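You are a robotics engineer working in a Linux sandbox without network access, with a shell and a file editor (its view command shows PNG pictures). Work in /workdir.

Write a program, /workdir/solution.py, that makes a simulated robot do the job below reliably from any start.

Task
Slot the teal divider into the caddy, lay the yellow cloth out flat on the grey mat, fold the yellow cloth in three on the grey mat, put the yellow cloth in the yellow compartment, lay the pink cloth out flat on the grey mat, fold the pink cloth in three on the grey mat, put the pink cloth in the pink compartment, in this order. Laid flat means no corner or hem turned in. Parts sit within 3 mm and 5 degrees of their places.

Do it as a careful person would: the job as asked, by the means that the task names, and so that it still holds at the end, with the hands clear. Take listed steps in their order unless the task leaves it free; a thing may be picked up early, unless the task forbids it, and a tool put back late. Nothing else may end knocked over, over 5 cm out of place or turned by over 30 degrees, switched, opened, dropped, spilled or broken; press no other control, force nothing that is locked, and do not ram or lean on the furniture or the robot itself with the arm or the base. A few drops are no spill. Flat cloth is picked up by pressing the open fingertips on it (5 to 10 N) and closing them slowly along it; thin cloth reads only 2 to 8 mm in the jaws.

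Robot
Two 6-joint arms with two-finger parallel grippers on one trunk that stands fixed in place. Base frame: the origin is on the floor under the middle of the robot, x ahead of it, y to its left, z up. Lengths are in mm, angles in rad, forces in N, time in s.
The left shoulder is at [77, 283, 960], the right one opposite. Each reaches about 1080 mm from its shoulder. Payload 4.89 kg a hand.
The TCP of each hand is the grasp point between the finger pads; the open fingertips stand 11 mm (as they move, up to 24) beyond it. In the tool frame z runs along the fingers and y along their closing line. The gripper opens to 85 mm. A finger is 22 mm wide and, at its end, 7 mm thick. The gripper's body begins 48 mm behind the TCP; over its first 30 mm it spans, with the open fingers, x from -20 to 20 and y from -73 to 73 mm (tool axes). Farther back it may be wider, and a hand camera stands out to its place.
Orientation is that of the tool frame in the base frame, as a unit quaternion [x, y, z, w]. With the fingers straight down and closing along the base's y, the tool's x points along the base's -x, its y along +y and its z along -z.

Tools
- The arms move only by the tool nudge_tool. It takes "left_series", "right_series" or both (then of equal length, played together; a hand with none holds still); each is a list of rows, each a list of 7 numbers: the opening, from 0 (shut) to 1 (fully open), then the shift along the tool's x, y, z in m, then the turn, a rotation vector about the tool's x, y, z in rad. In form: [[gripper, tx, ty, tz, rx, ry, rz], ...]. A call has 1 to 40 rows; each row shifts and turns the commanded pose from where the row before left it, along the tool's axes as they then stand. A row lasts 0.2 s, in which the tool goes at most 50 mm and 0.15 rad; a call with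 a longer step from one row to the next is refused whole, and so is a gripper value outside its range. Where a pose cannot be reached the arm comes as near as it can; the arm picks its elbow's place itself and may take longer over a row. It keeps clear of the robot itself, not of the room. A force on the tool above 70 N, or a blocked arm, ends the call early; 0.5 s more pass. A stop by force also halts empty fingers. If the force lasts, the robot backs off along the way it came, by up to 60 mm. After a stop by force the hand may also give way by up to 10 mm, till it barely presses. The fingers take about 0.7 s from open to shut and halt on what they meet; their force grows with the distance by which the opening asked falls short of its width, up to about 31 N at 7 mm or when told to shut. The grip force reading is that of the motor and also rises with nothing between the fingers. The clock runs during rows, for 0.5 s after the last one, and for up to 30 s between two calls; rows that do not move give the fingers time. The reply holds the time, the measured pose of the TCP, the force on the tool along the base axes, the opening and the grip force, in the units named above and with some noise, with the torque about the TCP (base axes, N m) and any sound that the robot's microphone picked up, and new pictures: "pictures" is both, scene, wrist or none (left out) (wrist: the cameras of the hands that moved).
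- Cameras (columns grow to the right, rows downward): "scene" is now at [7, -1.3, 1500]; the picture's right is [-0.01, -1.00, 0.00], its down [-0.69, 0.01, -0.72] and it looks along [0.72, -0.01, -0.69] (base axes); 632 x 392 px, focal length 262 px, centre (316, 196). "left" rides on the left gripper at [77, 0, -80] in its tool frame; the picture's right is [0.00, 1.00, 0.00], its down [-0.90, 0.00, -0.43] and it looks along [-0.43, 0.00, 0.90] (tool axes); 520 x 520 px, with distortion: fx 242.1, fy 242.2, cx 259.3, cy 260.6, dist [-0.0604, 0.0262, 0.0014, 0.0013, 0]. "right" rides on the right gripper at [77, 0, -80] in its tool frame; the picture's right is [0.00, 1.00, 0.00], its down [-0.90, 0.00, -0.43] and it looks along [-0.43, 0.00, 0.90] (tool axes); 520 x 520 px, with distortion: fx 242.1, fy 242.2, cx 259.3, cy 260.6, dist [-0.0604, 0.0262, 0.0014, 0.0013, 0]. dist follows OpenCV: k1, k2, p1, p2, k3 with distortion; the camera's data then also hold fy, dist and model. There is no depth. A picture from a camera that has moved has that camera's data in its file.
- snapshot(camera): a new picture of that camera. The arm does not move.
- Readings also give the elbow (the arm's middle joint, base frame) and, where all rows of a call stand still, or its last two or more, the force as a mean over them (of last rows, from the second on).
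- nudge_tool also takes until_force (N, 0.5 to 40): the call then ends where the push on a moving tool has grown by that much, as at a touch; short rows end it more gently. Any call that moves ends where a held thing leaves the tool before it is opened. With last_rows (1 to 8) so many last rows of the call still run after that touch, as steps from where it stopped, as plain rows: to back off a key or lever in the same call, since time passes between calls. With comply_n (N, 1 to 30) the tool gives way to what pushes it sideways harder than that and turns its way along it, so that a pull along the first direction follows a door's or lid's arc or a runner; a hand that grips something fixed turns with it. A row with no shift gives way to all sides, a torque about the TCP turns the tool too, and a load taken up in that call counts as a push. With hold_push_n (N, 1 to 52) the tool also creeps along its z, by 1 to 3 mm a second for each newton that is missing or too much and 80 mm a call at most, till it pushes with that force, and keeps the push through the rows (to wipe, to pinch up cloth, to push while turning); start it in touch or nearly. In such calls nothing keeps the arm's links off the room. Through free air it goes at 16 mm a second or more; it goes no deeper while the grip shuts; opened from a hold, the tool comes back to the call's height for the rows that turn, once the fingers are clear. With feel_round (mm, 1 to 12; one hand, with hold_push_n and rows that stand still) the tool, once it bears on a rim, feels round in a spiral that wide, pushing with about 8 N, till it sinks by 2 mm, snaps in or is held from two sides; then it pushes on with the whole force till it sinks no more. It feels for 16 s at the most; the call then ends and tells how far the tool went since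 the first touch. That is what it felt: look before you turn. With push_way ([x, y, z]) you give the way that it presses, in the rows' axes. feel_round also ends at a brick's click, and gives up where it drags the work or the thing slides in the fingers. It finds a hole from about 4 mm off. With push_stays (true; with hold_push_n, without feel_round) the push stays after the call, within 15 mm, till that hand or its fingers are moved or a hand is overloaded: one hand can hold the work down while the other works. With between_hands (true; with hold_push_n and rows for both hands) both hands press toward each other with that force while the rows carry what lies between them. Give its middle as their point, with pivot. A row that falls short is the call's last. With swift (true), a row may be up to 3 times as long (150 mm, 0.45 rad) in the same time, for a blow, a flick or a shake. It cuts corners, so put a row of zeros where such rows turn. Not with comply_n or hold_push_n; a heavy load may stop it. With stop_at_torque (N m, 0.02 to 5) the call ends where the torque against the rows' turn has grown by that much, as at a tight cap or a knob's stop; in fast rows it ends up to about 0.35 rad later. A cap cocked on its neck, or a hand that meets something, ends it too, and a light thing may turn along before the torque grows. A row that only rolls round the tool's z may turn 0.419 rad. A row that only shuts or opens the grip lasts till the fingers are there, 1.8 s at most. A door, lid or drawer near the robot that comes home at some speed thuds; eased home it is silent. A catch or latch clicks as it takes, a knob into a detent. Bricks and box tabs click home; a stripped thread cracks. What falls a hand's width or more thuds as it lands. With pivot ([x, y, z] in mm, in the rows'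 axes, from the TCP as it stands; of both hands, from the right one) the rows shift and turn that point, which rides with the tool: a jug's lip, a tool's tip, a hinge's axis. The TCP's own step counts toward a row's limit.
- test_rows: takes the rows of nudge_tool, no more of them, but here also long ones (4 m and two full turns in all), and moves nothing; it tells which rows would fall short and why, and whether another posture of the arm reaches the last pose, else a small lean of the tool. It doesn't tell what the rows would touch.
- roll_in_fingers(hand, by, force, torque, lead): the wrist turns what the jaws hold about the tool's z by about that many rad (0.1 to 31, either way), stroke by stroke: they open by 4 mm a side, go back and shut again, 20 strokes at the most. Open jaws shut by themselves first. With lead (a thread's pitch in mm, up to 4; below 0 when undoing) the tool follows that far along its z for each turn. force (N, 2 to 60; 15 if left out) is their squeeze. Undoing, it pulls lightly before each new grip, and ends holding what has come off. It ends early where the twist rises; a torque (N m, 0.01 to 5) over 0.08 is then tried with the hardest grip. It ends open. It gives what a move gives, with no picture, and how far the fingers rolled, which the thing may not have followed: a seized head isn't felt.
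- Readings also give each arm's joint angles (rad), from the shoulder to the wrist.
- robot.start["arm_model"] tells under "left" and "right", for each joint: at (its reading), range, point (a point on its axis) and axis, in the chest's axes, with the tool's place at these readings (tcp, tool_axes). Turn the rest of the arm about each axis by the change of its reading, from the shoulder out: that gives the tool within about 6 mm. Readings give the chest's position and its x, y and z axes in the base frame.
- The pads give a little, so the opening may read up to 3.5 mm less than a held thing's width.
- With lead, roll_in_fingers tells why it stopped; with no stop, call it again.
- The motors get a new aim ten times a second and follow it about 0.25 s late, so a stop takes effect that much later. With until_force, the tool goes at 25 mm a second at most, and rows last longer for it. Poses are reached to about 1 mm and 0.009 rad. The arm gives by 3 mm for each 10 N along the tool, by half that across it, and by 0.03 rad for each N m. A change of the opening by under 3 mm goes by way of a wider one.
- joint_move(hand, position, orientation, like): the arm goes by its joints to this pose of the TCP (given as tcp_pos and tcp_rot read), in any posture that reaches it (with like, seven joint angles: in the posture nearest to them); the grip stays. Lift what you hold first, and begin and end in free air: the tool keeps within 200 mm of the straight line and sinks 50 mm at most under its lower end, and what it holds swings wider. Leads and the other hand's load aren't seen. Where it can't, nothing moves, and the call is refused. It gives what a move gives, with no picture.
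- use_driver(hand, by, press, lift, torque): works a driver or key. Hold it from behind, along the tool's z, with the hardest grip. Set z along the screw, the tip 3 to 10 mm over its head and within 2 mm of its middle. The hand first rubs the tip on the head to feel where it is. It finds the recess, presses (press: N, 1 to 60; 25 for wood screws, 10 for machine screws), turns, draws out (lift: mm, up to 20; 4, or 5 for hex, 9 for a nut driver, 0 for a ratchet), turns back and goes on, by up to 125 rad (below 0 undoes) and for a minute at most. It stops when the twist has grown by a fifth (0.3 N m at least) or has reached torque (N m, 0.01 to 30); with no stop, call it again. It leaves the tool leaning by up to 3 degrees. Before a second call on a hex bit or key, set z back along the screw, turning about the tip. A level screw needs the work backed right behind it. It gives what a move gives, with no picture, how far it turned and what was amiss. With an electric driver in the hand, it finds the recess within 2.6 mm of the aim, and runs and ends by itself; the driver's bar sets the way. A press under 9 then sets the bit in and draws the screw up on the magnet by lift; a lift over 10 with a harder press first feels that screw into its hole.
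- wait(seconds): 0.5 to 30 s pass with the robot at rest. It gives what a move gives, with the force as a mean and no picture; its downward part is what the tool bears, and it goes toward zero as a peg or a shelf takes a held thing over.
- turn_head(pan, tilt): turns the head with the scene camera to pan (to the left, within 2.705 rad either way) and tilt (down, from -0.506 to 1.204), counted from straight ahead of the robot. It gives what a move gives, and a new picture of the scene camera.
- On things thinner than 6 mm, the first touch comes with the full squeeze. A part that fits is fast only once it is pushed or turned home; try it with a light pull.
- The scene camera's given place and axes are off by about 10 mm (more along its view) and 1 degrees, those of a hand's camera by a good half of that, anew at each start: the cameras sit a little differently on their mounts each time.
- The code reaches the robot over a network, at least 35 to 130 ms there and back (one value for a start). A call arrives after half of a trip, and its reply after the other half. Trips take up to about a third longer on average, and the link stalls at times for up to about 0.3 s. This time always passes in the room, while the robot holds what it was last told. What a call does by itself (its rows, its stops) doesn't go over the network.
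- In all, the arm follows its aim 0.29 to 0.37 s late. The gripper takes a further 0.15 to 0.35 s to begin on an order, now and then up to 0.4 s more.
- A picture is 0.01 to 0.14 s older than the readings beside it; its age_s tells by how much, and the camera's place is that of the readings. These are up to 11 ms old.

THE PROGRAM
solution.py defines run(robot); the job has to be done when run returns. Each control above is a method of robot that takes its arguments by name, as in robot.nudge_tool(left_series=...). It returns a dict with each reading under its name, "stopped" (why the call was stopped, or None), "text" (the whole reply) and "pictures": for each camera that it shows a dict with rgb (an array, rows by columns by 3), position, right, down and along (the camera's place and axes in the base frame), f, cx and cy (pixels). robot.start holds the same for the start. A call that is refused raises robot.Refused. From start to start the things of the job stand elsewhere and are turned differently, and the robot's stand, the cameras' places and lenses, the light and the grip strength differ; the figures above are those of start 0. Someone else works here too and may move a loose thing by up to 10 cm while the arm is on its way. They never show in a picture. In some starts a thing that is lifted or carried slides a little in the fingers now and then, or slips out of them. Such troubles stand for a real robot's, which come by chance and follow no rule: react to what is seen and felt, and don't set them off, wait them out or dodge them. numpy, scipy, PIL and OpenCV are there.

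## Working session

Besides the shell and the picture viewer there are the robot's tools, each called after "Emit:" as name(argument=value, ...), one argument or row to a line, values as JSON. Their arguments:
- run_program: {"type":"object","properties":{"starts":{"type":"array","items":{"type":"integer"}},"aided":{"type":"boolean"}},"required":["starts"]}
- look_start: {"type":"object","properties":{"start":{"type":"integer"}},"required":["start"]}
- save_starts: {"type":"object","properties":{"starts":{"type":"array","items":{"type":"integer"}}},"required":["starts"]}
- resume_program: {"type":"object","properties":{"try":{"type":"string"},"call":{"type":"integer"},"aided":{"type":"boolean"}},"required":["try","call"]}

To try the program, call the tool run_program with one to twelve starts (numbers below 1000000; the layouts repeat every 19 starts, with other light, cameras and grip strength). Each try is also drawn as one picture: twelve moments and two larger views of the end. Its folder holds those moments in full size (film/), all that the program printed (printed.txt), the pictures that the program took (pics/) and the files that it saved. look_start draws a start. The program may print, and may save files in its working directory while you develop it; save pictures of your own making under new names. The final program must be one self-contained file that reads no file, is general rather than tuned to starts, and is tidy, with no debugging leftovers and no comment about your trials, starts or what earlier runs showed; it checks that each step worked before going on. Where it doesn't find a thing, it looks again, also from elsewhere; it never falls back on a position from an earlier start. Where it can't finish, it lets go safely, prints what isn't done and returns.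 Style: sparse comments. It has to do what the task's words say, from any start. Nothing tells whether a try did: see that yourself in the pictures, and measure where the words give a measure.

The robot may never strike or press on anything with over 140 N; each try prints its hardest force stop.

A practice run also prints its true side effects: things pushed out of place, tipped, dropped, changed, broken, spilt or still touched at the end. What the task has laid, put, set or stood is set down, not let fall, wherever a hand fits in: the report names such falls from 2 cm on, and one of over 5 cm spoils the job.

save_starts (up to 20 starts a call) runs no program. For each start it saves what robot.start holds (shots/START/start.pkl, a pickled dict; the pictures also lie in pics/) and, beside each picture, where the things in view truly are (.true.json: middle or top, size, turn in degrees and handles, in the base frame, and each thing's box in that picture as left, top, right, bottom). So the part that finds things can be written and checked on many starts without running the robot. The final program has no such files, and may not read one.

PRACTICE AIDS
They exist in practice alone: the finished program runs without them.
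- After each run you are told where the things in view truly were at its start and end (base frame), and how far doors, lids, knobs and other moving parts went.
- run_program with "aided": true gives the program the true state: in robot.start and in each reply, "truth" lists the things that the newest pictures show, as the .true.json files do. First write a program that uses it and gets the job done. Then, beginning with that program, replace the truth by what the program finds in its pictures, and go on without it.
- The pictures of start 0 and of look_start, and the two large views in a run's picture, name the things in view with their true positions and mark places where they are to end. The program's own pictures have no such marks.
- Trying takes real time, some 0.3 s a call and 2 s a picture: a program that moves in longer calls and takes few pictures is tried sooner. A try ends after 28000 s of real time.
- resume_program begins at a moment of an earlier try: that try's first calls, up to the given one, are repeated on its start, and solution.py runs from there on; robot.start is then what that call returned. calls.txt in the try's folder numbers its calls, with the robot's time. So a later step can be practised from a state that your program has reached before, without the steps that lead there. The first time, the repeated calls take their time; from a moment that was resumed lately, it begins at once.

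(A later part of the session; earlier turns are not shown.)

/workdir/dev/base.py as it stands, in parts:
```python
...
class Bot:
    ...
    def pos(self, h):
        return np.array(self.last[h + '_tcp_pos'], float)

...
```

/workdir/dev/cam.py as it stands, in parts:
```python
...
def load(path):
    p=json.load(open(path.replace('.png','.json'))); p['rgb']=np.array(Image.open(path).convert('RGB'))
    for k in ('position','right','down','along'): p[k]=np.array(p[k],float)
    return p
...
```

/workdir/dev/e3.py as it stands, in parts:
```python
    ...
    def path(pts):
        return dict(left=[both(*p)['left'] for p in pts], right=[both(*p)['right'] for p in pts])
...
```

Emit:
run_program(
  starts=[1],
)

```text
start 1: the program ran to its end; ended at 54 s after 51 calls; force stops 0; side effects: none; picture: runs/006_start1/film.png
truly, at the start (base frame, mm): caddy divider middle [904.0, -158.0, 768.0], turned -101.0 degrees; yellow cloth middle [596.0, 238.0, 756.0]; grey mat top [660.0, -75.0, 742.0], turned -90.0 degrees; yellow compartment top [665.0, -335.0, 745.0], turned -90.0 degrees; pink cloth middle [769.0, 218.0, 757.0]; pink compartment top [665.0, -465.0, 745.0], turned -90.0 degrees; cloth caddy middle [665.0, -400.0, 760.0], turned -90.0 degrees; wash tub middle [685.0, 230.0, 757.0], turned -97.0 degrees; tin middle [615.0, 420.0, 749.0], turned -78.0 degrees; ring cutter middle [715.0, 420.0, 750.0], turned -90.0 degrees; pink box right front ear middle [589.0, 518.0, 741.0], turned to -0.0 degrees (shut 90.0, open 0.0); pink box right side middle [691.0, 518.0, 741.0], turned to 0.0 degrees (shut 90.0, open 0.0); pink box right back ear middle [793.0, 518.0, 741.0], turned to 0.0 degrees (shut 90.0, open 0.0)
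truly, at the end (base frame, mm): caddy divider middle [904.0, -158.0, 768.0], turned -101.0 degrees; yellow cloth middle [596.0, 238.0, 756.0]; grey mat top [660.0, -75.0, 742.0], turned -90.0 degrees; yellow compartment top [665.0, -335.0, 745.0], turned -90.0 degrees; pink cloth middle [769.0, 218.0, 757.0]; pink compartment top [665.0, -465.0, 745.0], turned -90.0 degrees; cloth caddy middle [665.0, -400.0, 760.0], turned -90.0 degrees; wash tub middle [685.0, 230.0, 757.0], turned -97.0 degrees; tin middle [615.0, 420.0, 749.0], turned -78.0 degrees; ring cutter middle [715.0, 420.0, 750.0], turned -90.0 degrees; divider rest middle [904.0, -158.0, 749.0], turned -101.0 degrees; pink box right front ear middle [589.0, 518.0, 741.0], turned to -0.0 degrees (shut 90.0, open 0.0); pink box right side middle [691.0, 518.0, 741.0], turned to 0.0 degrees (shut 90.0, open 0.0); folded teal t-shirt middle [596.0, -806.0, 770.0], turned -89.0 degrees; pink box right back ear middle [793.0, 518.0, 741.0], turned to 0.0 degrees (shut 90.0, open 0.0); folded teal t-shirt middle [593.0, -815.0, 750.0], turned -91.0 degrees
truly, parts that move: pink box right front ear turns from 90 (shut) to 0 (open) degrees: -0 at the start, -0 to -0 on the way, -0 at the end; pink box right side turns from 90 (shut) to 0 (open) degrees: 0 at the start, 0 to 0 on the way, 0 at the end; pink box right back ear turns from 90 (shut) to 0 (open) degrees: 0 at the start, 0 to 0 on the way, 0 at the end
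```

```bash
cd /workdir; cat runs/006_start1/log.txt
```

```text
still [666.2, -397.6, 901.6] [0.0, 1.0, 0.0, 0.0] [-0.187, 0.387, 0.0, 1.749, 2.136, 1.571, -0.185]
rz+1 [666.2, -397.6, 901.6] [0.0, 1.0, 0.0, 0.0] [-0.187, 0.387, 0.0, 1.749, 2.136, 1.571, -0.185]
rz+1 [664.8, -398.6, 901.6] [0.0, 1.0, 0.0, 0.0] [-0.188, 0.384, 0.0, 1.752, 2.138, 1.571, -0.187]
rz+1 [664.6, -399.6, 901.5] [0.004, 1.0, 0.0, 0.0] [-0.19, 0.384, 0.0, 1.752, 2.138, 1.571, -0.18]
rz+1 [664.8, -399.6, 900.6] [0.004, 1.0, 0.0, 0.0] [-0.19, 0.386, 0.0, 1.754, 2.14, 1.571, -0.18]
rz+1 [664.8, -399.6, 900.8] [0.004, 1.0, 0.0, 0.0] [-0.19, 0.386, 0.0, 1.754, 2.138, 1.571, -0.18]
rz+1 [664.8, -399.6, 900.8] [0.004, 1.0, 0.0, 0.0] [-0.19, 0.386, 0.0, 1.754, 2.138, 1.571, -0.18]
rz+1 [664.7, -399.5, 899.9] [0.004, 1.0, 0.0, 0.0] [-0.19, 0.386, 0.0, 1.754, 2.142, 1.571, -0.18]
rz+1 [664.7, -399.5, 899.9] [0.009, 1.0, 0.0, 0.0] [-0.19, 0.386, 0.0, 1.754, 2.142, 1.571, -0.171]
rz+1 [664.7, -399.5, 899.9] [0.009, 1.0, 0.0, 0.0] [-0.188, 0.386, 0.0, 1.754, 2.142, 1.571, -0.171]
rz+1 [664.7, -399.5, 899.9] [0.009, 1.0, 0.0, 0.0] [-0.19, 0.386, 0.0, 1.754, 2.142, 1.571, -0.171]
rz-1 [664.7, -399.5, 899.9] [0.009, 1.0, 0.0, 0.0] [-0.188, 0.386, 0.0, 1.754, 2.142, 1.571, -0.171]
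rz-1 [664.7, -399.5, 899.9] [0.009, 1.0, 0.0, 0.0] [-0.19, 0.386, 0.0, 1.754, 2.142, 1.571, -0.171]
rz-1 [664.7, -399.5, 899.9] [0.009, 1.0, 0.0, 0.0] [-0.188, 0.386, 0.0, 1.754, 2.142, 1.571, -0.171]
rz-1 [664.7, -399.5, 899.9] [0.004, 1.0, 0.0, 0.0] [-0.188, 0.386, 0.0, 1.754, 2.142, 1.571, -0.18]
rz-1 [664.7, -399.5, 899.9] [0.004, 1.0, 0.0, 0.0] [-0.19, 0.386, 0.0, 1.754, 2.142, 1.571, -0.18]
rz-1 [664.6, -399.5, 899.9] [0.004, 1.0, 0.0, 0.0] [-0.188, 0.386, 0.0, 1.754, 2.142, 1.571, -0.18]
rz-1 [664.7, -399.5, 899.9] [0.004, 1.0, 0.0, 0.0] [-0.19, 0.386, 0.0, 1.754, 2.142, 1.571, -0.18]
rz-1 [664.7, -399.5, 899.9] [0.004, 1.0, 0.0, 0.0] [-0.188, 0.386, 0.0, 1.754, 2.142, 1.571, -0.18]
rz-1 [664.7, -399.5, 899.9] [0.0, 1.0, 0.0, 0.0] [-0.188, 0.386, 0.0, 1.754, 2.142, 1.571, -0.188]
rz-1 [664.6, -399.5, 899.9] [0.0, 1.0, 0.0, 0.0] [-0.19, 0.386, 0.0, 1.754, 2.142, 1.571, -0.188]
y+1 [664.6, -399.5, 899.9] [0.0, 1.0, 0.0, 0.0] [-0.188, 0.386, 0.0, 1.754, 2.142, 1.571, -0.188]
y+1 [664.6, -399.5, 899.9] [0.0, 1.0, 0.0, 0.0] [-0.19, 0.386, 0.0, 1.754, 2.142, 1.571, -0.188]
y+1 [664.6, -399.5, 899.9] [0.0, 1.0, 0.0, 0.0] [-0.188, 0.386, 0.0, 1.754, 2.142, 1.571, -0.188]
y+1 [664.9, -398.4, 900.2] [0.0, 1.0, 0.0, 0.0] [-0.187, 0.387, 0.0, 1.754, 2.142, 1.571, -0.187]
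y+1 [664.9, -398.5, 900.2] [0.0, 1.0, 0.0, 0.0] [-0.188, 0.387, 0.0, 1.754, 2.142, 1.571, -0.187]
y+1 [664.9, -398.5, 900.2] [0.0, 1.0, 0.0, 0.0] [-0.188, 0.387, 0.0, 1.754, 2.142, 1.571, -0.187]
y+1 [664.9, -398.5, 900.2] [0.0, 1.0, 0.0, 0.0] [-0.188, 0.387, 0.0, 1.754, 2.142, 1.571, -0.187]
y+1 [664.9, -398.5, 900.2] [0.0, 1.0, 0.0, 0.0] [-0.188, 0.387, 0.0, 1.754, 2.142, 1.571, -0.187]
y-1 [664.9, -398.5, 900.2] [0.0, 1.0, 0.0, 0.0] [-0.188, 0.387, 0.0, 1.754, 2.142, 1.571, -0.187]
y-1 [664.9, -398.5, 900.2] [0.0, 1.0, 0.0, 0.0] [-0.188, 0.387, 0.0, 1.754, 2.142, 1.571, -0.187]
y-1 [664.9, -398.5, 900.2] [0.0, 1.0, 0.0, 0.0] [-0.188, 0.387, 0.0, 1.754, 2.142, 1.571, -0.187]
y-1 [664.9, -398.5, 900.2] [0.0, 1.0, 0.0, 0.0] [-0.188, 0.387, 0.0, 1.754, 2.142, 1.571, -0.187]
y-1 [664.9, -398.5, 900.2] [0.0, 1.0, 0.0, 0.0] [-0.188, 0.387, 0.0, 1.754, 2.142, 1.571, -0.187]
y-1 [664.9, -398.5, 900.2] [0.0, 1.0, 0.0, 0.0] [-0.188, 0.387, 0.0, 1.754, 2.142, 1.571, -0.187]
y-1 [665.0, -399.2, 900.0] [0.0, 1.0, 0.0, 0.0] [-0.19, 0.386, 0.0, 1.754, 2.142, 1.571, -0.188]
y-1 [665.0, -399.2, 900.0] [0.0, 1.0, 0.0, 0.0] [-0.188, 0.386, 0.0, 1.754, 2.142, 1.571, -0.188]
via+ [665.4, -399.2, 899.9] [0.002, 1.0, 0.0, 0.0] [-0.188, 0.387, 0.0, 1.754, 2.14, 1.571, -0.185]
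via+ [665.4, -399.2, 900.0] [0.001, 1.0, 0.0, 0.0] [-0.188, 0.387, 0.0, 1.754, 2.14, 1.571, -0.187]
via+ [664.9, -400.3, 900.2] [0.003, 1.0, 0.0, 0.0] [-0.19, 0.387, 0.0, 1.754, 2.142, 1.571, -0.185]
via+ [664.9, -400.2, 900.2] [0.004, 1.0, 0.0, 0.0] [-0.19, 0.387, 0.0, 1.754, 2.14, 1.571, -0.182]
via+ [665.0, -399.8, 900.0] [0.006, 1.0, 0.0, 0.0] [-0.19, 0.387, 0.0, 1.754, 2.14, 1.571, -0.178]
via- [665.0, -399.6, 899.9] [0.004, 1.0, 0.0, 0.0] [-0.188, 0.387, 0.0, 1.754, 2.14, 1.571, -0.182]
via- [664.9, -399.6, 900.0] [0.003, 1.0, 0.0, 0.0] [-0.188, 0.387, 0.0, 1.754, 2.14, 1.571, -0.183]
via- [664.7, -400.5, 900.1] [0.002, 1.0, 0.0, 0.0] [-0.19, 0.386, 0.0, 1.754, 2.14, 1.571, -0.188]
via- [664.7, -400.4, 900.1] [0.002, 1.0, 0.0, 0.0] [-0.19, 0.386, 0.0, 1.754, 2.14, 1.571, -0.187]
via- [664.7, -400.4, 900.1] [0.0, 1.0, 0.0, 0.0] [-0.19, 0.386, 0.0, 1.754, 2.14, 1.571, -0.192]
still [664.7, -400.4, 900.1] [-0.001, 1.0, 0.0, 0.0] [-0.192, 0.386, 0.0, 1.754, 2.14, 1.571, -0.192]
still [664.7, -400.4, 900.1] [-0.001, 1.0, 0.0, 0.0] [-0.19, 0.386, 0.0, 1.754, 2.14, 1.571, -0.192]
still [664.7, -400.4, 900.1] [-0.001, 1.0, 0.0, 0.0] [-0.19, 0.386, 0.0, 1.754, 2.14, 1.571, -0.192]
```

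```bash
cd /workdir; cat > dev/p1_vision.py <<'EOF'
"""Slots the divider into the caddy, then lays out, folds and stores the two cloths."""
import cv2
import numpy as np
from scipy import ndimage
from scipy.optimize import least_squares
from scipy.spatial.transform import Rotation as Rot

HANDS = ('left', 'right')
UP = np.array([0.0, 0.0, 1.0])
TABLE_GUESS = 740.0
MAT_SIDE = 326.0
BOARD = np.array([298.0, 5.0, 45.0])


class Failed(Exception):
    pass


def unit(v):
    return np.asarray(v, float) / np.linalg.norm(v)


def heading(deg):
    return np.array([np.cos(np.radians(deg)), np.sin(np.radians(deg)), 0.0])


def bearing(v):
    return float(np.degrees(np.arctan2(v[1], v[0])))


def wrap(deg, period=360.0):
    return (deg + period / 2) % period - period / 2


def at(p, z):
    return np.array([p[0], p[1], z], float)


def left_of(v):
    return np.array([-v[1], v[0], 0.0])


# ---------------------------------------------------------------- pictures

class View:
    """A picture with its camera's pose, corrected by the mount error (turn, shift)."""

    def __init__(self, pic, mount=np.zeros(6), white=np.ones(3)):
        self.rgb = np.asarray(pic['rgb'], np.float32) / np.asarray(white, np.float32)
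        self.given = Rot.from_matrix(np.array([pic['right'], pic['down'], pic['along']], float).T)
        self.given_pos = np.array(pic['position'], float)
        self.K = np.array([[pic['f'], 0, pic['cx']], [0, pic.get('fy', pic['f']), pic['cy']], [0, 0, 1.0]])
        self.dist = np.array(pic['dist'], float) if pic.get('dist') is not None else np.zeros(5)
        self.remount(mount)

    def remount(self, mount):
        self.R = (self.given * Rot.from_rotvec(mount[:3])).as_matrix()
        self.pos = self.given_pos + self.given.apply(mount[3:])

    def project(self, pts):
        c = (np.asarray(pts, float) - self.pos) @ self.R
        z = np.maximum(c[..., 2], 1e-3)
        x, y = np.clip(c[..., 0] / z, -3, 3), np.clip(c[..., 1] / z, -3, 3)
        k1, k2, p1, p2, k3 = self.dist
        r2 = x * x + y * y
        s = 1 + r2 * (k1 + r2 * (k2 + r2 * k3))
        u = x * s + 2 * p1 * x * y + p2 * (r2 + 2 * x * x)
        v = y * s + p1 * (r2 + 2 * y * y) + 2 * p2 * x * y
        return np.stack([self.K[0, 0] * u + self.K[0, 2], self.K[1, 1] * v + self.K[1, 2]], -1)

    def normalised(self, uv):
        xy = cv2.undistortPoints(np.asarray(uv, float).reshape(-1, 1, 2), self.K, self.dist).reshape(-1, 2)
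        return np.c_[xy, np.ones(len(xy))]

    def hit(self, rays, z):
        d = rays @ self.R.T
        return self.pos + d * ((z - self.pos[2]) / d[:, 2:])

    def sample(self, pts):
        uv = self.project(pts).astype(np.float32)
        return cv2.remap(self.rgb, uv[..., 0], uv[..., 1], cv2.INTER_LINEAR)


class Plan:
    """A view seen from straight above, true to scale at one height."""

    def __init__(self, view, centre, half, z, res=1.0):
        self.origin, self.res, self.z = np.asarray(centre[:2], float) - half, res, z
        n = (2 * np.broadcast_to(half, 2) / res).astype(int)
        self.grid = self.world(np.stack(np.meshgrid(np.arange(n[0]), np.arange(n[1])), -1))
        self.rgb = view.sample(self.grid)

    def world(self, px):
        xy = self.origin + np.asarray(px, float) * self.res
        return np.concatenate([xy, np.full(xy.shape[:-1] + (1,), self.z)], -1)

    def rectangle(self, mask):
        """Centre, long side, short side and bearing of the long side."""
        c, (a, b), deg = cv2.minAreaRect(cv2.findNonZero(mask.astype(np.uint8)))
        if a < b:
            a, b, deg = b, a, deg + 90
        return self.world(c), (a + 1) * self.res, (b + 1) * self.res, wrap(deg, 180)


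def tones(rgb):
    """Log red/green, log blue/green and brightness, relative to the table's white."""
    r, g, b = np.moveaxis(np.maximum(rgb, 0) + 0.012 * (1 if rgb.max() < 10 else 170), -1, 0)
    return np.log(r / g), np.log(b / g), rgb.max(-1)


def coloured(rgb, name):
    red, blue, level = tones(rgb)
    if name == 'yellow':
        return (blue < -0.45) & (red < 0.1 - 0.18 * blue) & (red > -0.1) & (level > 0.12)
    if name == 'pink':
        return (red > 0.24) & (blue > 0.08) & (blue < red) & (level > 0.12)
    if name == 'teal':
        return (red < -0.33) & (abs(blue - 0.05) < 0.16) & (level > 0.12)
    if name == 'mat':
        return (abs(red + 0.13) < 0.09) & (abs(blue - 0.02) < 0.08) & (level > 0.2) & (level < 0.68)
    raise ValueError(name)


def blobs(mask, min_area, opening=3):
    mask = cv2.morphologyEx(mask.astype(np.uint8), cv2.MORPH_OPEN, np.ones((opening, opening), np.uint8))
    n, labels, stats, _ = cv2.connectedComponentsWithStats(mask)
    order = sorted(range(1, n), key=lambda i: -stats[i, cv2.CC_STAT_AREA])
    return [labels == i for i in order if stats[i, cv2.CC_STAT_AREA] >= min_area]


def table_white(rgb):
    px = rgb.reshape(-1, 3)
    px = px[(px.min(1) > 0.8 * px.max(1)) & (px.max(1) < 250) & (px.max(1) > 40)]
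    level = px.mean(1)
    return np.median(px[level >= np.percentile(level, 70)], 0)


def edge_rays(view, a, b, outward, reach, feature, inside, outside, count=60):
    """Rays through the edge near the line a-b where `feature` falls most steeply outward."""
    s = np.arange(-reach - 4, reach + 4.01, 0.25)
    base = np.linspace(a, b, count)
    rgb = view.sample(base[:, None] + s[None, :, None] * outward)
    fall = -ndimage.gaussian_filter1d(feature(rgb), 2.5, axis=1, order=1)
    fall[:, :16] = fall[:, -16:] = 0
    is_in, is_out = inside(rgb), outside(rgb)
    found = []
    for i, k in enumerate(fall.argmax(1)):
        if 16 < k < len(s) - 17 and is_in[i, k - 14] and is_out[i, k + 14]:
            w = np.maximum(fall[i, k - 10:k + 11] - 0.35 * fall[i, k], 0)
            found.append(base[i] + outward * (w @ s[k - 10:k + 11]) / w.sum())
    return view.normalised(view.project(np.array(found))) if len(found) > 3 else np.zeros((0, 3))


class Frame:
    """A level frame on the table: u points roughly ahead, v to its left."""

    def __init__(self, centre, yaw):
        self.centre, self.yaw = np.array(centre, float), float(yaw)
        self.u = heading(yaw)
        self.v = left_of(self.u)
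        self.z = self.centre[2]

    def point(self, u, v, z=0.0):
        return self.centre + u * self.u + v * self.v + z * UP

    def local(self, p):
        d = np.asarray(p, float) - self.centre
        return np.stack([d @ self.u, d @ self.v], -1)


def rough_mat(view):
    plan = Plan(view, (750, 0), np.array([450, 600]), TABLE_GUESS, 3.0)
    rgb = cv2.blur(plan.rgb, (3, 3)) / table_white(plan.rgb)
    best = None
    for blob in blobs(coloured(rgb, 'mat'), 0.5 * (MAT_SIDE / 3) ** 2, 7):
        centre, long, short, yaw = plan.rectangle(blob)
        miss = abs(long - MAT_SIDE) + abs(short - MAT_SIDE)
        if miss < 80 and (best is None or miss < best[0]):
            best = miss, Frame(centre, wrap(yaw, 90))
    return best and best[1]


def mat_edges(view, mat, reach):
    def bare(rgb):
        red, blue, level = tones(rgb)
        return (level > 0.5) & (abs(red) < 0.12) & (abs(blue) < 0.12)

    edges = []
    for k in range(4):
        out = heading(mat.yaw + 90 * k)
        mid, run = mat.centre + out * MAT_SIDE / 2, left_of(out) * (MAT_SIDE / 2 - 20)
        edges.append(edge_rays(view, mid - run, mid + run, out, reach,
                               lambda rgb: -rgb[..., 1], lambda rgb: coloured(rgb, 'mat'), bare))
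    return edges


def fit_mount(views, mat, mat_known):
    """The camera's mount error and the mat's pose from the mat's edges in several views."""
    x = np.r_[np.zeros(6), mat.centre, mat.yaw, MAT_SIDE]
    start = x.copy()
    spread = np.r_[[0.02] * 3, [8.0] * 3, [0.1] * 3 + [0.02] if mat_known else [50.0] * 4, 2.0]
    for reach in (28, 5):
        edges = [mat_edges(v, Frame(x[6:9], x[9]), reach) for v in views]

        def misfit(x):
            r = [(x - start) / spread]
            for view, sides in zip(views, edges):
                view.remount(x[:6])
                for k, rays in enumerate(sides):
                    r.append(((view.hit(rays, x[8]) - x[6:9]) @ heading(x[9] + 90 * k) - x[10] / 2) / 0.4)
            return np.concatenate(r)

        fit = least_squares(misfit, x, loss='soft_l1', x_scale=np.r_[[0.005] * 3, [1.0] * 6, 0.3, 1.0])
        x = fit.x
        r = misfit(x)[len(x):] * 0.4
    good = len(r) > 100 * len(views) and np.median(abs(r)) < 0.6
    return (x[:6], Frame(x[6:9], x[9]), x[10], np.median(abs(r)), len(r)) if good else None
EOF
python3 - <<'EOF'
import sys,glob,json,pickle,time; sys.path.insert(0,'dev')
from cam import load
from p1_vision import *
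np.set_printoptions(precision=2,suppress=True,linewidth=200)
for s in range(19):
    d=pickle.load(open(f'shots/{s}/start.pkl','rb')); m=rough_mat(View(d['pictures']['scene']))
    t=[t for t in json.load(open(f'shots/{s}/pics/000_scene.true.json'))['things'] if t['name']=='grey mat'][0]
    print(s, m and (np.round(m.centre-t['top']).tolist(), round(m.yaw,1)),end='; ')
print()
for s in (1,0,12,7):
    R=f'runs/005_start{s}/pics/'
    m0=rough_mat(View(load(sorted(glob.glob(R+'*scene.png'))[1])))
    for h in ('right','left'):
        P=[load(f) for f in sorted(glob.glob(R+f'*{h}.png'))[1:5]]
        w=table_white(Plan(View(P[0]),m0.centre,220,742,3).rgb)
        t0=time.time()
        r=fit_mount([View(p,white=w) for p in P],m0,False)
        print(s,h,w,r and (np.degrees(r[0][:3]),r[0][3:],r[1].centre,round(r[1].yaw,3),np.array(r[2:])),round(time.time()-t0,2))
EOF
```

```text
0 ([16.0, -4.0, -2.0], 0.0); 1 ([24.0, 0.0, -2.0], 0.0); 2 ([-12.0, 22.0, -2.0], 1.5); 3 ([4.0, 16.0, -2.0], 1.0); 4 ([-9.0, -20.0, -2.0], 0.0); 5 ([15.0, 5.0, -2.0], 0.0); 6 ([-6.0, -22.0, -2.0], 0.0); 7 ([16.0, -8.0, -2.0], 1.0); 8 ([12.0, -8.0, -2.0], 0.0); 9 ([-3.0, 22.0, -2.0], 0.7); 10 ([9.0, 5.0, -2.0], 0.0); 11 ([20.0, 2.0, -2.0], -0.6); 12 ([4.0, 3.0, -2.0], -0.9); 13 ([-2.0, 7.0, -2.0], 0.0); 14 ([1.0, 6.0, -2.0], 0.0); 15 ([-18.0, -14.0, -2.0], 0.0); 16 ([18.0, 4.0, -2.0], 1.3); 17 ([8.0, 5.0, -2.0], 0.0); 18 ([-9.0, -6.0, -2.0], 0.8); 
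1 right [136.03 143.61 139.  ] None 1.17
1 left [143.62 150.34 143.5 ] (array([-0.02, -0.5 ,  0.33]), array([-0.88, -1.25, -8.72]), array([659.04, -75.67, 741.88]), -0.296, array([332.8 ,   0.09, 852.  ])) 0.57
0 right [199.88 203.84 197.62] (array([-0.08, -0.18,  0.3 ]), array([ 3.07, -2.54,  3.75]), array([760.41, -26.53, 740.95]), 0.268, array([324.99,   0.14, 847.  ])) 0.47
0 left [161.37 168.27 166.68] (array([-0.02,  0.05,  0.24]), array([-8.26, -4.73,  7.88]), array([760.48, -25.26, 741.8 ]), -0.228, array([327.59,   0.12, 852.  ])) 0.55
12 right [184.89 188.42 186.03] (array([-0.13,  0.16, -0.14]), array([ 0.81,  0.51, -3.87]), array([709.13,  74.43, 741.48]), 0.173, array([329.57,   0.1 , 843.  ])) 0.49
12 left [180.62 186.26 185.11] (array([ 0.05,  0.1 , -0.07]), array([4.14, 2.32, 9.64]), array([710.36,  75.09, 741.51]), -0.102, array([330.18,   0.09, 811.  ])) 0.44
7 right [201.64 201.5  197.49] (array([ 0.1 , -0.11, -0.13]), array([-0.96,  0.5 , -2.12]), array([709.03, -24.96, 741.06]), -0.045, array([326.44,   0.12, 847.  ])) 0.5
7 left [160.62 161.29 155.46] (array([ 0.74, -0.19, -0.37]), array([ 0.25,  2.69, 11.68]), array([710.31, -24.98, 740.82]), 0.03, array([326.13,   0.1 , 842.  ])) 0.47
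```

```bash
cd /workdir; python3 - <<'EOF'
import sys,glob,json,pickle,time; sys.path.insert(0,'dev')
from cam import load
from p1_vision import *
np.set_printoptions(precision=2,suppress=True,linewidth=200)
TM={1:(660,-75),0:(760,-25),12:(710,75),7:(710,-25)}
for s in (1,0,12,7):
    R=f'runs/005_start{s}/pics/'
    for h in ('right','left'):
        F=sorted(glob.glob(R+f'*{h}.png'))[1:5]
        P=[load(f) for f in F]
        mat=Frame([*TM[s],742],0)
        w=table_white(Plan(View(P[0]),mat.centre,220,742,3).rgb)
        V=[View(p,white=w) for p in P]
        E=[mat_edges(v,mat,20) for v in V]
        for free in (0,1):
            def res(x,split=False):
                out=[]
                for v,sides in zip(V,E):
                    v.remount(x[:6]); o=[]
                    for k,r in enumerate(sides):
                        r=r.copy()
                        if free: r[:,:2]=r[:,:2]*(1+x[11]+x[14]*(r[:,:2]**2).sum(1,keepdims=True))+x[12:14]
                        o.append((v.hit(r,x[8])-x[6:9])@heading(x[9]+90*k)-x[10]/2)
                    out.append(np.concatenate(o))
                return out if split else np.concatenate(out+[x[11:]*1e-1])
            x0=np.r_[np.zeros(6),mat.centre,0,326,0,0,0,0]
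            f=least_squares(res,x0,loss='soft_l1',f_scale=0.3,x_scale='jac'); x=f.x
            print(s,h,np.degrees(x[:3]),x[3:6],x[6:9]-mat.centre,x[9:11],x[11:]*242,np.array([np.median(abs(r)) for r in res(x,True)]),[len(r) for r in res(x,True)] if not free else '')
EOF
```

```text
1 right [-0.06 -0.04  0.12] [-3.02  4.5  11.01] [ 0.1   0.55 -0.3 ] [ -0.28 331.98] [0. 0. 0. 0.] [0.13 0.1  0.08 0.1 ] [212, 215, 208, 208]
1 right [-0.12 -0.05  0.14] [-3.39  4.54 11.35] [ 0.1   0.55 -0.33] [ -0.28 331.82] [ 0.12  0.45 -0.39  0.25] [0.1  0.09 0.07 0.1 ] 
1 left [-0.02 -0.5   0.34] [-0.91 -1.22 -8.73] [-0.96 -0.67 -0.13] [ -0.3  332.82] [0. 0. 0. 0.] [0.11 0.11 0.07 0.09] [213, 214, 211, 219]
1 left [-0.07 -0.51  0.34] [-1.19 -1.3  -8.73] [-0.96 -0.68 -0.39] [ -0.3  332.55] [-0.5   0.36 -0.26  0.21] [0.1  0.12 0.07 0.1 ] 
0 right [-0.08 -0.17  0.27] [ 3.   -2.53  4.05] [ 0.41 -1.53 -0.98] [  0.29 324.55] [0. 0. 0. 0.] [0.14 0.14 0.16 0.13] [208, 217, 213, 213]
0 right [-0.07 -0.21  0.35] [ 2.96 -2.26  4.68] [ 0.42 -1.52 -0.7 ] [  0.22 325.3 ] [ 1.34  0.24 -0.22  0.36] [0.11 0.1  0.15 0.13] 
0 left [-0.02  0.06  0.23] [-8.3  -4.78  7.81] [ 0.47 -0.25 -0.25] [ -0.22 327.75] [0. 0. 0. 0.] [0.11 0.11 0.1  0.2 ] [213, 220, 215, 214]
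0 left [0.13 0.07 0.18] [-8.76 -4.7   8.94] [ 0.48 -0.27  0.3 ] [ -0.16 328.28] [1.83 0.36 0.71 0.33] [0.1  0.09 0.11 0.18] 
12 right [-0.14  0.15 -0.14] [ 0.86  0.5  -3.95] [-0.87 -0.55 -0.54] [  0.17 329.7 ] [0. 0. 0. 0.] [0.11 0.07 0.15 0.12] [205, 212, 209, 209]
12 right [-0.11  0.14 -0.13] [ 0.34  0.44 -3.83] [-0.87 -0.56 -0.52] [  0.17 329.51] [-0.04  0.55  0.21 -0.01] [0.1  0.05 0.15 0.12] 
12 left [ 0.05  0.11 -0.07] [ 4.06  2.27 10.08] [ 0.35  0.09 -0.51] [ -0.1  329.61] [0. 0. 0. 0.] [0.1  0.08 0.1  0.09] [213, 212, 211, 179]
12 left [ 0.16  0.1  -0.06] [ 3.94  2.24 10.07] [ 0.34  0.09 -0.28] [ -0.1  329.74] [ 0.3   0.2   0.66 -0.2 ] [0.07 0.07 0.1  0.09] 
7 right [ 0.1  -0.11 -0.14] [-0.95  0.5  -2.47] [-0.97  0.03 -0.96] [ -0.04 326.88] [0. 0. 0. 0.] [0.07 0.12 0.15 0.17] [215, 213, 209, 209]
7 right [ 0.23 -0.12 -0.12] [-1.45  0.65 -2.48] [-0.99  0.03 -0.32] [ -0.05 328.52] [1.63 0.54 0.64 0.3 ] [0.08 0.09 0.14 0.16] 
7 left [ 0.74 -0.19 -0.38] [ 0.26  2.68 11.55] [ 0.31  0.01 -1.18] [  0.04 326.29] [0. 0. 0. 0.] [0.09 0.12 0.09 0.09] [214, 219, 213, 212]
7 left [ 0.75 -0.22 -0.32] [ 0.02  2.47 12.21] [ 0.31  0.02 -1.44] [ -0.02 324.44] [-0.96  0.41  0.3  -0.21] [0.07 0.09 0.08 0.09] 
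```

```bash
cd /workdir; python3 - <<'EOF'
import sys,glob,json,pickle,time; sys.path.insert(0,'dev')
from cam import load
from p1_vision import *
from PIL import Image
np.set_printoptions(precision=2,suppress=True,linewidth=200)
mount=np.r_[np.radians([-0.06,-0.04,0.12]),-3.02,4.5,11.01]
V={k:View(load(f'runs/002_start1/pics/00{k}_right.png'),mount) for k in (1,2,3,5,8)}
outs=[]
for k,cx in ((3,515),(5,515),(1,515),(2,815),(1,815)):
    pl=Plan(V[k],(cx,-400),20,776,0.125); im=pl.rgb.copy()
    im=np.clip(im*1.6,0,255).astype(np.uint8)
    for t in range(0,320,40): im[t,:6]=255; im[:6,t]=255
    outs.append(im)
o2=[]
for k,cx in ((3,515),(5,515),(1,515),(2,815),(1,815)):
    pl=Plan(V[k],(cx,-400),20,780,0.125); im=pl.rgb.copy()
    im=np.clip(im*1.6,0,255).astype(np.uint8)
    for t in range(0,320,40): im[t,:6]=255; im[:6,t]=255
    o2.append(im)
Image.fromarray(np.vstack([np.hstack(outs),np.hstack(o2)])).save('v/a.png')
print({k:v.pos for k,v in V.items()})
EOF
```

```text
{1: array([ 634.4 , -401.53, 1013.14]), 2: array([ 725.07, -402.98,  902.45]), 3: array([ 442.95, -401.72,  862.74]), 5: array([ 540.65, -468.01,  902.16]), 8: array([ 906.28, -224.39,  909.2 ])}
```

View /workdir/v/a.png

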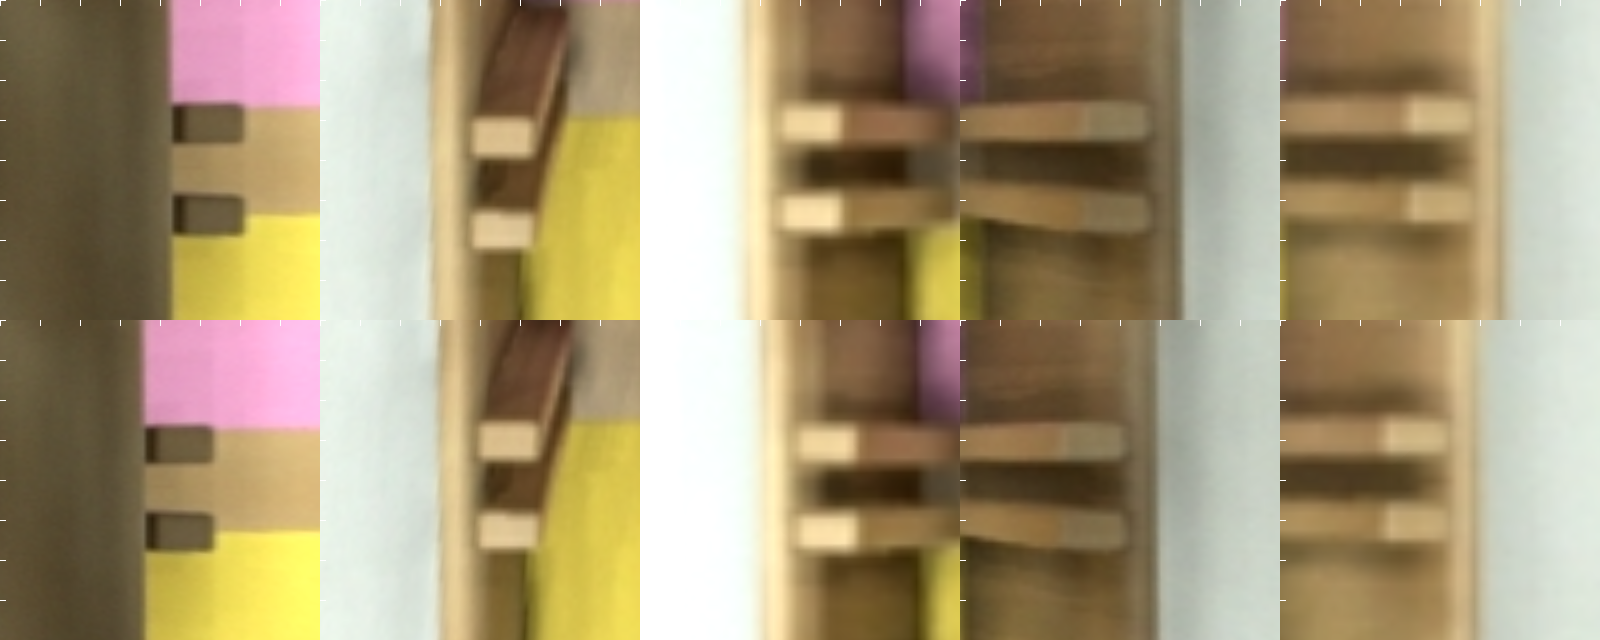

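```bash
cd /workdir; python3 - <<'EOF'
import re
s=open('dev/p1_vision.py').read()
s=s.replace("MAT_SIDE = 326.0","MAT_SIDE = 328.0")
s=s.replace("""    r, g, b = np.moveaxis(np.maximum(rgb, 0) + 0.012 * (1 if rgb.max() < 10 else 170), -1, 0)""","""    r, g, b = np.moveaxis(rgb + 0.012, -1, 0)""")
s=s.replace("""    def __init__(self, pic, mount=np.zeros(6), white=np.ones(3)):""","""    def __init__(self, pic, mount=(0,) * 6, white=(1, 1, 1)):""")
s=s.replace("""        self.R = (self.given * Rot.from_rotvec(mount[:3])).as_matrix()
        self.pos = self.given_pos + self.given.apply(mount[3:])""","""        mount = np.array(mount, float)
        self.R = (self.given * Rot.from_rotvec(mount[:3])).as_matrix()
        self.pos = self.given_pos + self.given.apply(mount[3:])""")
s=s.replace("def fit_mount(views, mat, mat_known):","def fit_mount(views, mat):")
s=s.replace("[0.1] * 3 + [0.02] if mat_known else [50.0] * 4, 2.0]","[50.0] * 4, 4.0]")
s=s.replace("for reach in (28, 5):","for reach in (30, 12, 5):")
s=s.replace("return (x[:6], Frame(x[6:9], x[9]), x[10], np.median(abs(r)), len(r)) if good else None","return (x[:6], Frame(x[6:9], x[9])) if good else None")
s+='''

def rough_caddy(view, near):
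    """The caddy's frame at its floor and the side (+1 left, -1 right) of the yellow compartment."""
    plan = Plan(view, near, np.array([400, 650]), near[2] + 3, 2.5)
    floors = {}
    for name in ('yellow', 'pink'):
        found = [plan.rectangle(b) for b in blobs(coloured(plan.rgb, name), 2000, 5)]
        floors[name] = [r for r in found if 200 < r[1] < 340 and 70 < r[2] < 145]
    for y in floors['yellow']:
        for p in floors['pink']:
            if 100 < np.linalg.norm(y[0] - p[0]) < 165 and abs(wrap(y[3] - p[3], 180)) < 12:
                frame = Frame((y[0] + p[0]) / 2, y[3] + wrap(p[3] - y[3], 180) / 2)
                return frame, np.sign((y[0] - p[0]) @ frame.v)
    return None


def fit_caddy(view, caddy, yellow_side):
    """Refines the caddy's frame on the inner edges and the ends of its two coloured floors."""
    for reach in (10, 3):
        lines = []
        for name, side, channel in (('yellow', yellow_side, 1), ('pink', -yellow_side, 2)):
            tests = (lambda rgb: rgb[..., channel], lambda rgb: coloured(rgb, name), lambda rgb: rgb.max(-1) > 0.1)
            inner = caddy.point(-125, 7 * side), caddy.point(125, 7 * side)
            lines.append((edge_rays(view, *inner, -side * caddy.v, reach, *tests), 1, side))
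            for end in (-1, 1):
                ends = caddy.point(150 * end, 20 * side), caddy.point(150 * end, 100 * side)
                lines.append((edge_rays(view, *ends, end * caddy.u, reach, *tests, 20), 0, end))
        if min(len(rays) for rays, _, _ in lines) < 8:
            return None
        lines = [(view.hit(rays, caddy.z), axis, sign) for rays, axis, sign in lines]

        def misfit(x):
            frame = Frame(at(x, caddy.z), x[2])
            return np.concatenate([frame.local(pts)[:, axis] * sign - x[3 + axis] for pts, axis, sign in lines])

        fit = least_squares(misfit, np.r_[caddy.centre[:2], caddy.yaw, 150, 7], loss='cauchy', f_scale=0.4)
        caddy = Frame(at(fit.x, caddy.z), fit.x[2])
    return caddy if np.median(abs(fit.fun)) < 0.5 and abs(fit.x[3] - 150) < 6 else None


def board_outline(view, mask):
    """Rays through the outline of a teal blob, leaving out where a finger or the frame cuts it."""
    red, _, level = tones(view.rgb)
    big = cv2.resize(-red, None, fx=3, fy=3, interpolation=cv2.INTER_LINEAR)
    near = cv2.resize(cv2.dilate(mask.astype(np.uint8), np.ones((5, 5), np.uint8)), None, fx=3, fy=3)
    contours, _ = cv2.findContours(((big > 0.3) & (near > 0)).astype(np.uint8), cv2.RETR_EXTERNAL, cv2.CHAIN_APPROX_NONE)
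    uv = (np.vstack(contours)[::4, 0] + 0.5) / 3 - 0.5
    bad = cv2.dilate((level < 0.17).astype(np.uint8), np.ones((5, 5), np.uint8))
    bad[:3] = bad[-3:] = bad[:, :3] = bad[:, -3:] = 1
    px = uv.round().astype(int)
    return view.normalised(uv[bad[px[:, 1], px[:, 0]] == 0])


def outline_misfit(view, rays, centre, axes):
    """Pixel distances of outline points from the silhouette of the board at this pose."""
    signs = np.array([[a, b, c] for a in (-1, 1) for b in (-1, 1) for c in (-1, 1)])
    c = (centre + (signs * BOARD / 2) @ axes.T - view.pos) @ view.R
    xy = c[:, :2] / np.maximum(c[:, 2:], 5.0)
    hull = xy[cv2.convexHull(xy.astype(np.float32), returnPoints=False)[:, 0]]
    side = np.roll(hull, -1, 0) - hull
    normal = np.c_[side[:, 1], -side[:, 0]] / np.maximum(np.linalg.norm(side, axis=1, keepdims=True), 1e-9)
    normal *= np.sign(((hull - hull.mean(0)) * normal).sum(1, keepdims=True))
    return ((rays[:, None, :2] - hull) * normal).sum(-1).max(1) * view.K[0, 0]


def fit_board(view, mask, place, x):
    """Fits the numbers x that `place` turns into the board's centre and axes."""
    rays = board_outline(view, mask)
    if len(rays) < 40:
        return None
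    for scale in (6.0, 2.0, 0.7):
        fit = least_squares(lambda x: outline_misfit(view, rays, *place(x)), x, loss='cauchy', f_scale=scale)
        x = fit.x
    return x, np.mean(abs(fit.fun) < 1.2)


def teal_near(view, point, z, radius):
    """The long teal blob round a point: its pixels and its rough rectangle."""
    plan = Plan(view, point, radius, z, 1.5)
    teal = coloured(plan.rgb, 'teal')
    joined = cv2.morphologyEx(teal.astype(np.uint8), cv2.MORPH_CLOSE, np.ones((25, 25), np.uint8))
    for blob in blobs(joined, 300, 2):
        rect = plan.rectangle(blob)
        if 200 < rect[1] < 400 and rect[2] < 0.4 * rect[1]:
            uv = view.project(plan.grid[blob])
            hull = np.zeros(view.rgb.shape[:2], np.uint8)
            cv2.fillConvexPoly(hull, cv2.convexHull(uv.round().astype(np.int32)), 1)
            return (cv2.dilate(hull, np.ones((5, 5), np.uint8)) > 0) & coloured(view.rgb, 'teal'), rect
    return None


def standing_board(view, near, z, radius):
    """The frame of the upright board, whose middle is at height z, and the share of its outline that fits."""
    seen = teal_near(view, near, z, radius)
    if seen is None:
        return None
    mask, (centre, _, _, yaw) = seen
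    fit = fit_board(view, mask, lambda x: (at(x, z), Rot.from_euler('z', x[2], degrees=True).as_matrix()),
                    np.r_[centre[:2], yaw])
    return fit and (Frame(at(fit[0], z), fit[0][2]), fit[1])
'''
open('dev/p1_vision.py','w').write(s)
EOF
cat > dev/p2_motion.py <<'EOF'


# ---------------------------------------------------------------- motion

CAMERA = np.array([77.0, 0.0, -80.0])
SIDE = {'left': 1, 'right': -1}
OTHER = {'left': 'right', 'right': 'left'}


class Pose:
    """TCP position, the bearing the hand's camera faces, the fingertips' lean (degrees) and the opening (mm)."""

    def __init__(self, pos, yaw=0.0, lean=(0, 0, 0), gap=85.0):
        self.pos, self.yaw, self.lean, self.gap = np.array(pos, float), float(yaw), np.array(lean, float), float(gap)

    @property
    def rot(self):
        tip = Rot.from_rotvec(np.radians([self.lean[1], -self.lean[0], 0]))
        return tip * Rot.from_euler('z', self.yaw, degrees=True) * Rot.from_quat([0, 1, 0, 0])

    @staticmethod
    def of(pos, rot, near_yaw, gap):
        z = rot.apply(UP)
        lean = at(z, 0) / max(np.hypot(z[0], z[1]), 1e-9) * np.degrees(np.arccos(np.clip(-z[2], -1, 1)))
        level = Rot.from_rotvec(np.radians([lean[1], -lean[0], 0])).inv() * rot
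        return Pose(pos, near_yaw + wrap(bearing(level.apply([-1, 0, 0])) - near_yaw), lean, gap)

    def but(self, **changes):
        return Pose(**{**vars(self), **changes})

    def moved(self, shift):
        return self.but(pos=self.pos + shift)

    def toward(self, other, t):
        return Pose(**{k: v + (vars(other)[k] - v) * t for k, v in vars(self).items()})


def tip_reach(gap):
    """How far the fingertips stand beyond the TCP at this opening."""
    return float(np.interp(gap, [0, 20, 40, 60, 85], [24.0, 24.0, 22.5, 18.5, 11.0]))


def camera_at(place, yaw, tilt=0.0):
    pose = Pose(place, yaw, -tilt * heading(yaw))
    return pose.moved(-pose.rot.apply(CAMERA))


class Arms:
    def __init__(self, robot):
        self.robot, self.now = robot, dict(robot.start)
        self.aim = {h: Pose((0, 0, 0), gap=85 if self.width(h) > 80 else max(self.width(h) - 8, 0)) for h in HANDS}
        self.aim = {h: self.measured(h) for h in HANDS}
        self.mount = {c: np.zeros(6) for c in (*HANDS, 'scene')}
        self.white = {c: np.ones(3) for c in (*HANDS, 'scene')}
        chest = np.array(robot.start['chest position'])
        self.shoulder = {h: chest + robot.start['arm_model'][h]['point'][0] for h in HANDS}

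    def measured(self, h):
        return Pose.of(self.now[h + '_tcp_pos'], Rot.from_quat(self.now[h + '_tcp_rot']), self.aim[h].yaw, self.aim[h].gap)

    def width(self, h):
        return self.now[h + '_grip_width']

    def force(self, h):
        return np.array(self.now.get(h + '_mean force') or self.now[h + '_contact_force'], float)

    def look(self, camera):
        pic = self.robot.snapshot(camera=camera)['pictures'][camera]
        return View(pic, self.mount[camera], self.white[camera])

    def spare_reach(self, h, pose):
        """How much of the upper and lower arm's length is left at this pose."""
        z = pose.rot.apply(UP)
        wrist = pose.pos - 242 * z - self.shoulder[h]
        ahead = heading(bearing(wrist) + SIDE[h] * np.degrees(np.arcsin(min(134 / np.hypot(*wrist[:2]), 1))))
        wrist = wrist - 100 * unit(np.cross(z, left_of(ahead)))
        return 812 - np.hypot(wrist @ ahead, wrist[2])

    def outward(self, h, pos):
        return unit(at(pos - self.shoulder[h], 0))

    def in_reach(self, h, pose, spare=8.0):
        """The pose, leaning outward as far as it takes to reach it."""
        for extra in range(0, 62, 2):
            leaning = pose.but(lean=pose.lean + extra * self.outward(h, pose.pos))
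            if self.spare_reach(h, leaning) >= spare:
                break
        return leaning

    def go(self, step=45.0, turn=0.14, **kw):
        """Plays the way points given as left= and right= together; other arguments go to nudge_tool."""
        paths = {h: kw.pop(h) for h in HANDS if h in kw}
        paths = {h: p if isinstance(p, list) else [p] for h, p in paths.items()}
        track = {h: [self.aim[h]] for h in paths}
        for i in range(max(map(len, paths.values()))):
            legs = {h: (track[h][-1], p[min(i, len(p) - 1)]) for h, p in paths.items()}
            n = max(max(np.linalg.norm(b.pos - a.pos) / step,
                        np.radians(np.hypot(b.yaw - a.yaw, np.linalg.norm(b.lean - a.lean))) / turn)
                    for a, b in legs.values())
            n = max(int(np.ceil(n - 1e-6)), 1)
            for h, (a, b) in legs.items():
                track[h] += [a.toward(b, (k + 1) / n).but(gap=b.gap) for k in range(n)]
        for first in range(0, len(track[h]) - 1, 40):
            if not self.play({h: t[first:first + 41] for h, t in track.items()}, kw):
                return False
        return True

    def play(self, track, options):
        series = {}
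        for h, poses in track.items():
            rots = [p.rot for p in poses]
            series[h + '_series'] = [
                [float(np.clip(b.gap / 85, 0, 1)), *(ra.inv().apply(b.pos - a.pos) / 1000).tolist(),
                 *(ra.inv() * rb).as_rotvec().tolist()]
                for a, b, ra, rb in zip(poses, poses[1:], rots, rots[1:])]
        self.now = self.robot.nudge_tool(**series, **options)
        arrived = not self.now['stopped']
        for h, poses in track.items():
            pos = np.array(self.now[h + '_tcp_pos'])
            aim = poses[-1]
            if self.now['stopped']:
                fine = [a.toward(b, t / 10).but(gap=b.gap) for a, b in zip(poses, poses[1:]) for t in range(11)]
                aim = min(fine[::-1], key=lambda p: np.linalg.norm(p.pos - pos))
            if 'hold_push_n' in options:
                z = aim.rot.apply(UP)
                aim = aim.moved(z * ((pos - aim.pos) @ z + 0.3 * max(-self.force(h) @ z, 0)))
            self.aim[h] = aim
            real = self.measured(h)
            if (np.linalg.norm(real.pos - aim.pos) > 5 + 0.3 * np.linalg.norm(self.force(h))
                    or (real.rot.inv() * aim.rot).magnitude() > 0.06):
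                self.aim[h], arrived = real, False
        return arrived

    def travel(self, **targets):
        """A move through free air, tried again where the arm fell behind or was stopped."""
        targets = {h: [self.in_reach(h, p) for p in (path if isinstance(path, list) else [path])]
                   for h, path in targets.items()}
        if self.go(**targets):
            return True
        return self.go(step=25.0, **{h: path[-1] for h, path in targets.items()})

    def parking(self, h):
        return Pose((480, 440 * SIDE[h], 1050))

    def rise(self, hands, z):
        low = {h: self.in_reach(h, self.aim[h].but(pos=at(self.aim[h].pos, z))) for h in hands if self.aim[h].pos[2] < z - 5}
        if low:
            self.go(**low)

    def park(self, *hands):
        hands = [h for h in hands if np.linalg.norm(self.aim[h].pos - self.parking(h).pos) > 20]
        if hands:
            self.rise(hands, TABLE_GUESS + 120)
            self.travel(**{h: self.parking(h) for h in hands})
EOF
python3 - <<'EOF'
import sys,glob,json,pickle,time; sys.path.insert(0,'dev')
from cam import load
exec(open('dev/p1_vision.py').read()+open('dev/p2_motion.py').read())
np.set_printoptions(precision=2,suppress=True,linewidth=200)
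for s in range(19):
    d=pickle.load(open(f'shots/{s}/start.pkl','rb')); v=View(d['pictures']['scene']); m=rough_mat(v)
    v=View(d['pictures']['scene'],white=table_white(Plan(v,m.centre,220,742,3).rgb))
    T={t['name']:t for c in ('scene','left','right') for t in json.load(open(f'shots/{s}/pics/000_{c}.true.json'))['things']}
    c=rough_caddy(v,m.centre); b=standing_board(v,m.centre,768.5,480)
    print(s,c and (np.round(c[0].centre-T['cloth caddy']['centre']),round(c[0].yaw),c[1]), b and (np.round(b[0].centre-T['caddy divider']['centre']),round(wrap(b[0].yaw-T['caddy divider']['yaw'],180),1),round(b[1],2)))
for s in (1,0,12,7):
    R=f'runs/005_start{s}/pics/'
    T={t['name']:t for c in ('scene','left','right') for t in json.load(open(f'shots/{s}/pics/000_{c}.true.json'))['things']}
    m0=rough_mat(View(load(sorted(glob.glob(R+'*scene.png'))[1])))
    P=[load(f) for f in sorted(glob.glob(R+f'*right.png'))[1:8]]
    w=table_white(Plan(View(P[0]),m0.centre,220,742,3).rgb)
    mount,mat=fit_mount([View(p,white=w) for p in P[:4]],m0)
    for p in P[4:6]:
        v=View(p,mount,w); c=rough_caddy(v,mat.centre); f=c and fit_caddy(v,*c)
        print(s,'caddy',c and c[0].centre,f and (f.centre-T['cloth caddy']['centre'],round(f.yaw,3)),mat.centre-T['grey mat']['top'],round(mat.yaw,2))
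    for p in (P[0],P[1],P[6]):
        t0=time.time(); b=standing_board(View(p,mount,w),mat.centre,mat.z+26.5,480)
        print('   board',b and (b[0].centre-T['caddy divider']['centre'],round(wrap(b[0].yaw-T['caddy divider']['yaw'],180),1),round(b[1],2)),round(time.time()-t0,2))
EOF
```

```text
0 (array([ 30., -15., -17.]), -1, np.float64(1.0)) (array([18., -8.,  0.]), 0.8, np.float64(0.66))
1 (array([ 34., -12., -17.]), 0, np.float64(1.0)) (array([31., -4.,  0.]), -1.0, np.float64(0.77))
2 (array([ 13.,  24., -17.]), 2, np.float64(1.0)) (array([-26.,  24.,   0.]), 1.3, np.float64(0.52))
3 (array([ 23.,  15., -17.]), 1, np.float64(1.0)) (array([-1., 23.,  0.]), 0.4, np.float64(0.61))
4 (array([  3., -25., -17.]), 0, np.float64(1.0)) (array([-16., -19.,   0.]), 0.9, np.float64(0.7))
5 (array([ 33.,   7., -17.]), -1, np.float64(1.0)) None
6 (array([ 10., -27., -17.]), -1, np.float64(1.0)) (array([-11., -29.,   0.]), 0.7, np.float64(0.54))
7 (array([ 39., -18., -17.]), 0, np.float64(1.0)) (array([ 17., -11.,   0.]), 5.3, np.float64(0.51))
8 (array([ 26., -17., -17.]), 0, np.float64(1.0)) (array([10., -4.,  0.]), 0.5, np.float64(0.54))
9 (array([ 15.,  17., -17.]), 1, np.float64(1.0)) (array([-4., 28.,  0.]), -3.4, np.float64(0.49))
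10 (array([ 20.,  -5., -17.]), 0, np.float64(1.0)) (array([10.,  4.,  0.]), -1.5, np.float64(0.55))
11 (array([ 32.,  -4., -17.]), 0, np.float64(1.0)) (array([17.,  5.,  0.]), 0.1, np.float64(0.53))
12 (array([ 10.,   4., -17.]), -1, np.float64(1.0)) (array([-4., -7.,  0.]), -1.8, np.float64(0.54))
13 (array([ 12.,   4., -17.]), 0, np.float64(1.0)) (array([-10.,  15.,   0.]), -0.4, np.float64(0.52))
14 (array([ 17.,  -4., -17.]), 0, np.float64(1.0)) (array([2., 4., 0.]), -0.2, np.float64(0.74))
15 (array([ -2., -12., -17.]), 0, np.float64(1.0)) (array([-32., -20.,   0.]), 1.0, np.float64(0.52))
16 (array([ 40.,  -1., -17.]), 1, np.float64(1.0)) (array([14.,  6.,  0.]), 2.5, np.float64(0.61))
17 (array([ 29.,  -1., -17.]), 0, np.float64(1.0)) (array([6., 4., 0.]), 0.0, np.float64(0.62))
18 (array([ 12.,  -7., -17.]), 1, np.float64(1.0)) (array([-18.,  -6.,   0.]), 1.4, np.float64(0.63))Traceback (most recent call last):
  File "<stdin>", line 17, in <module>
TypeError: cannot unpack non-iterable NoneType object
```

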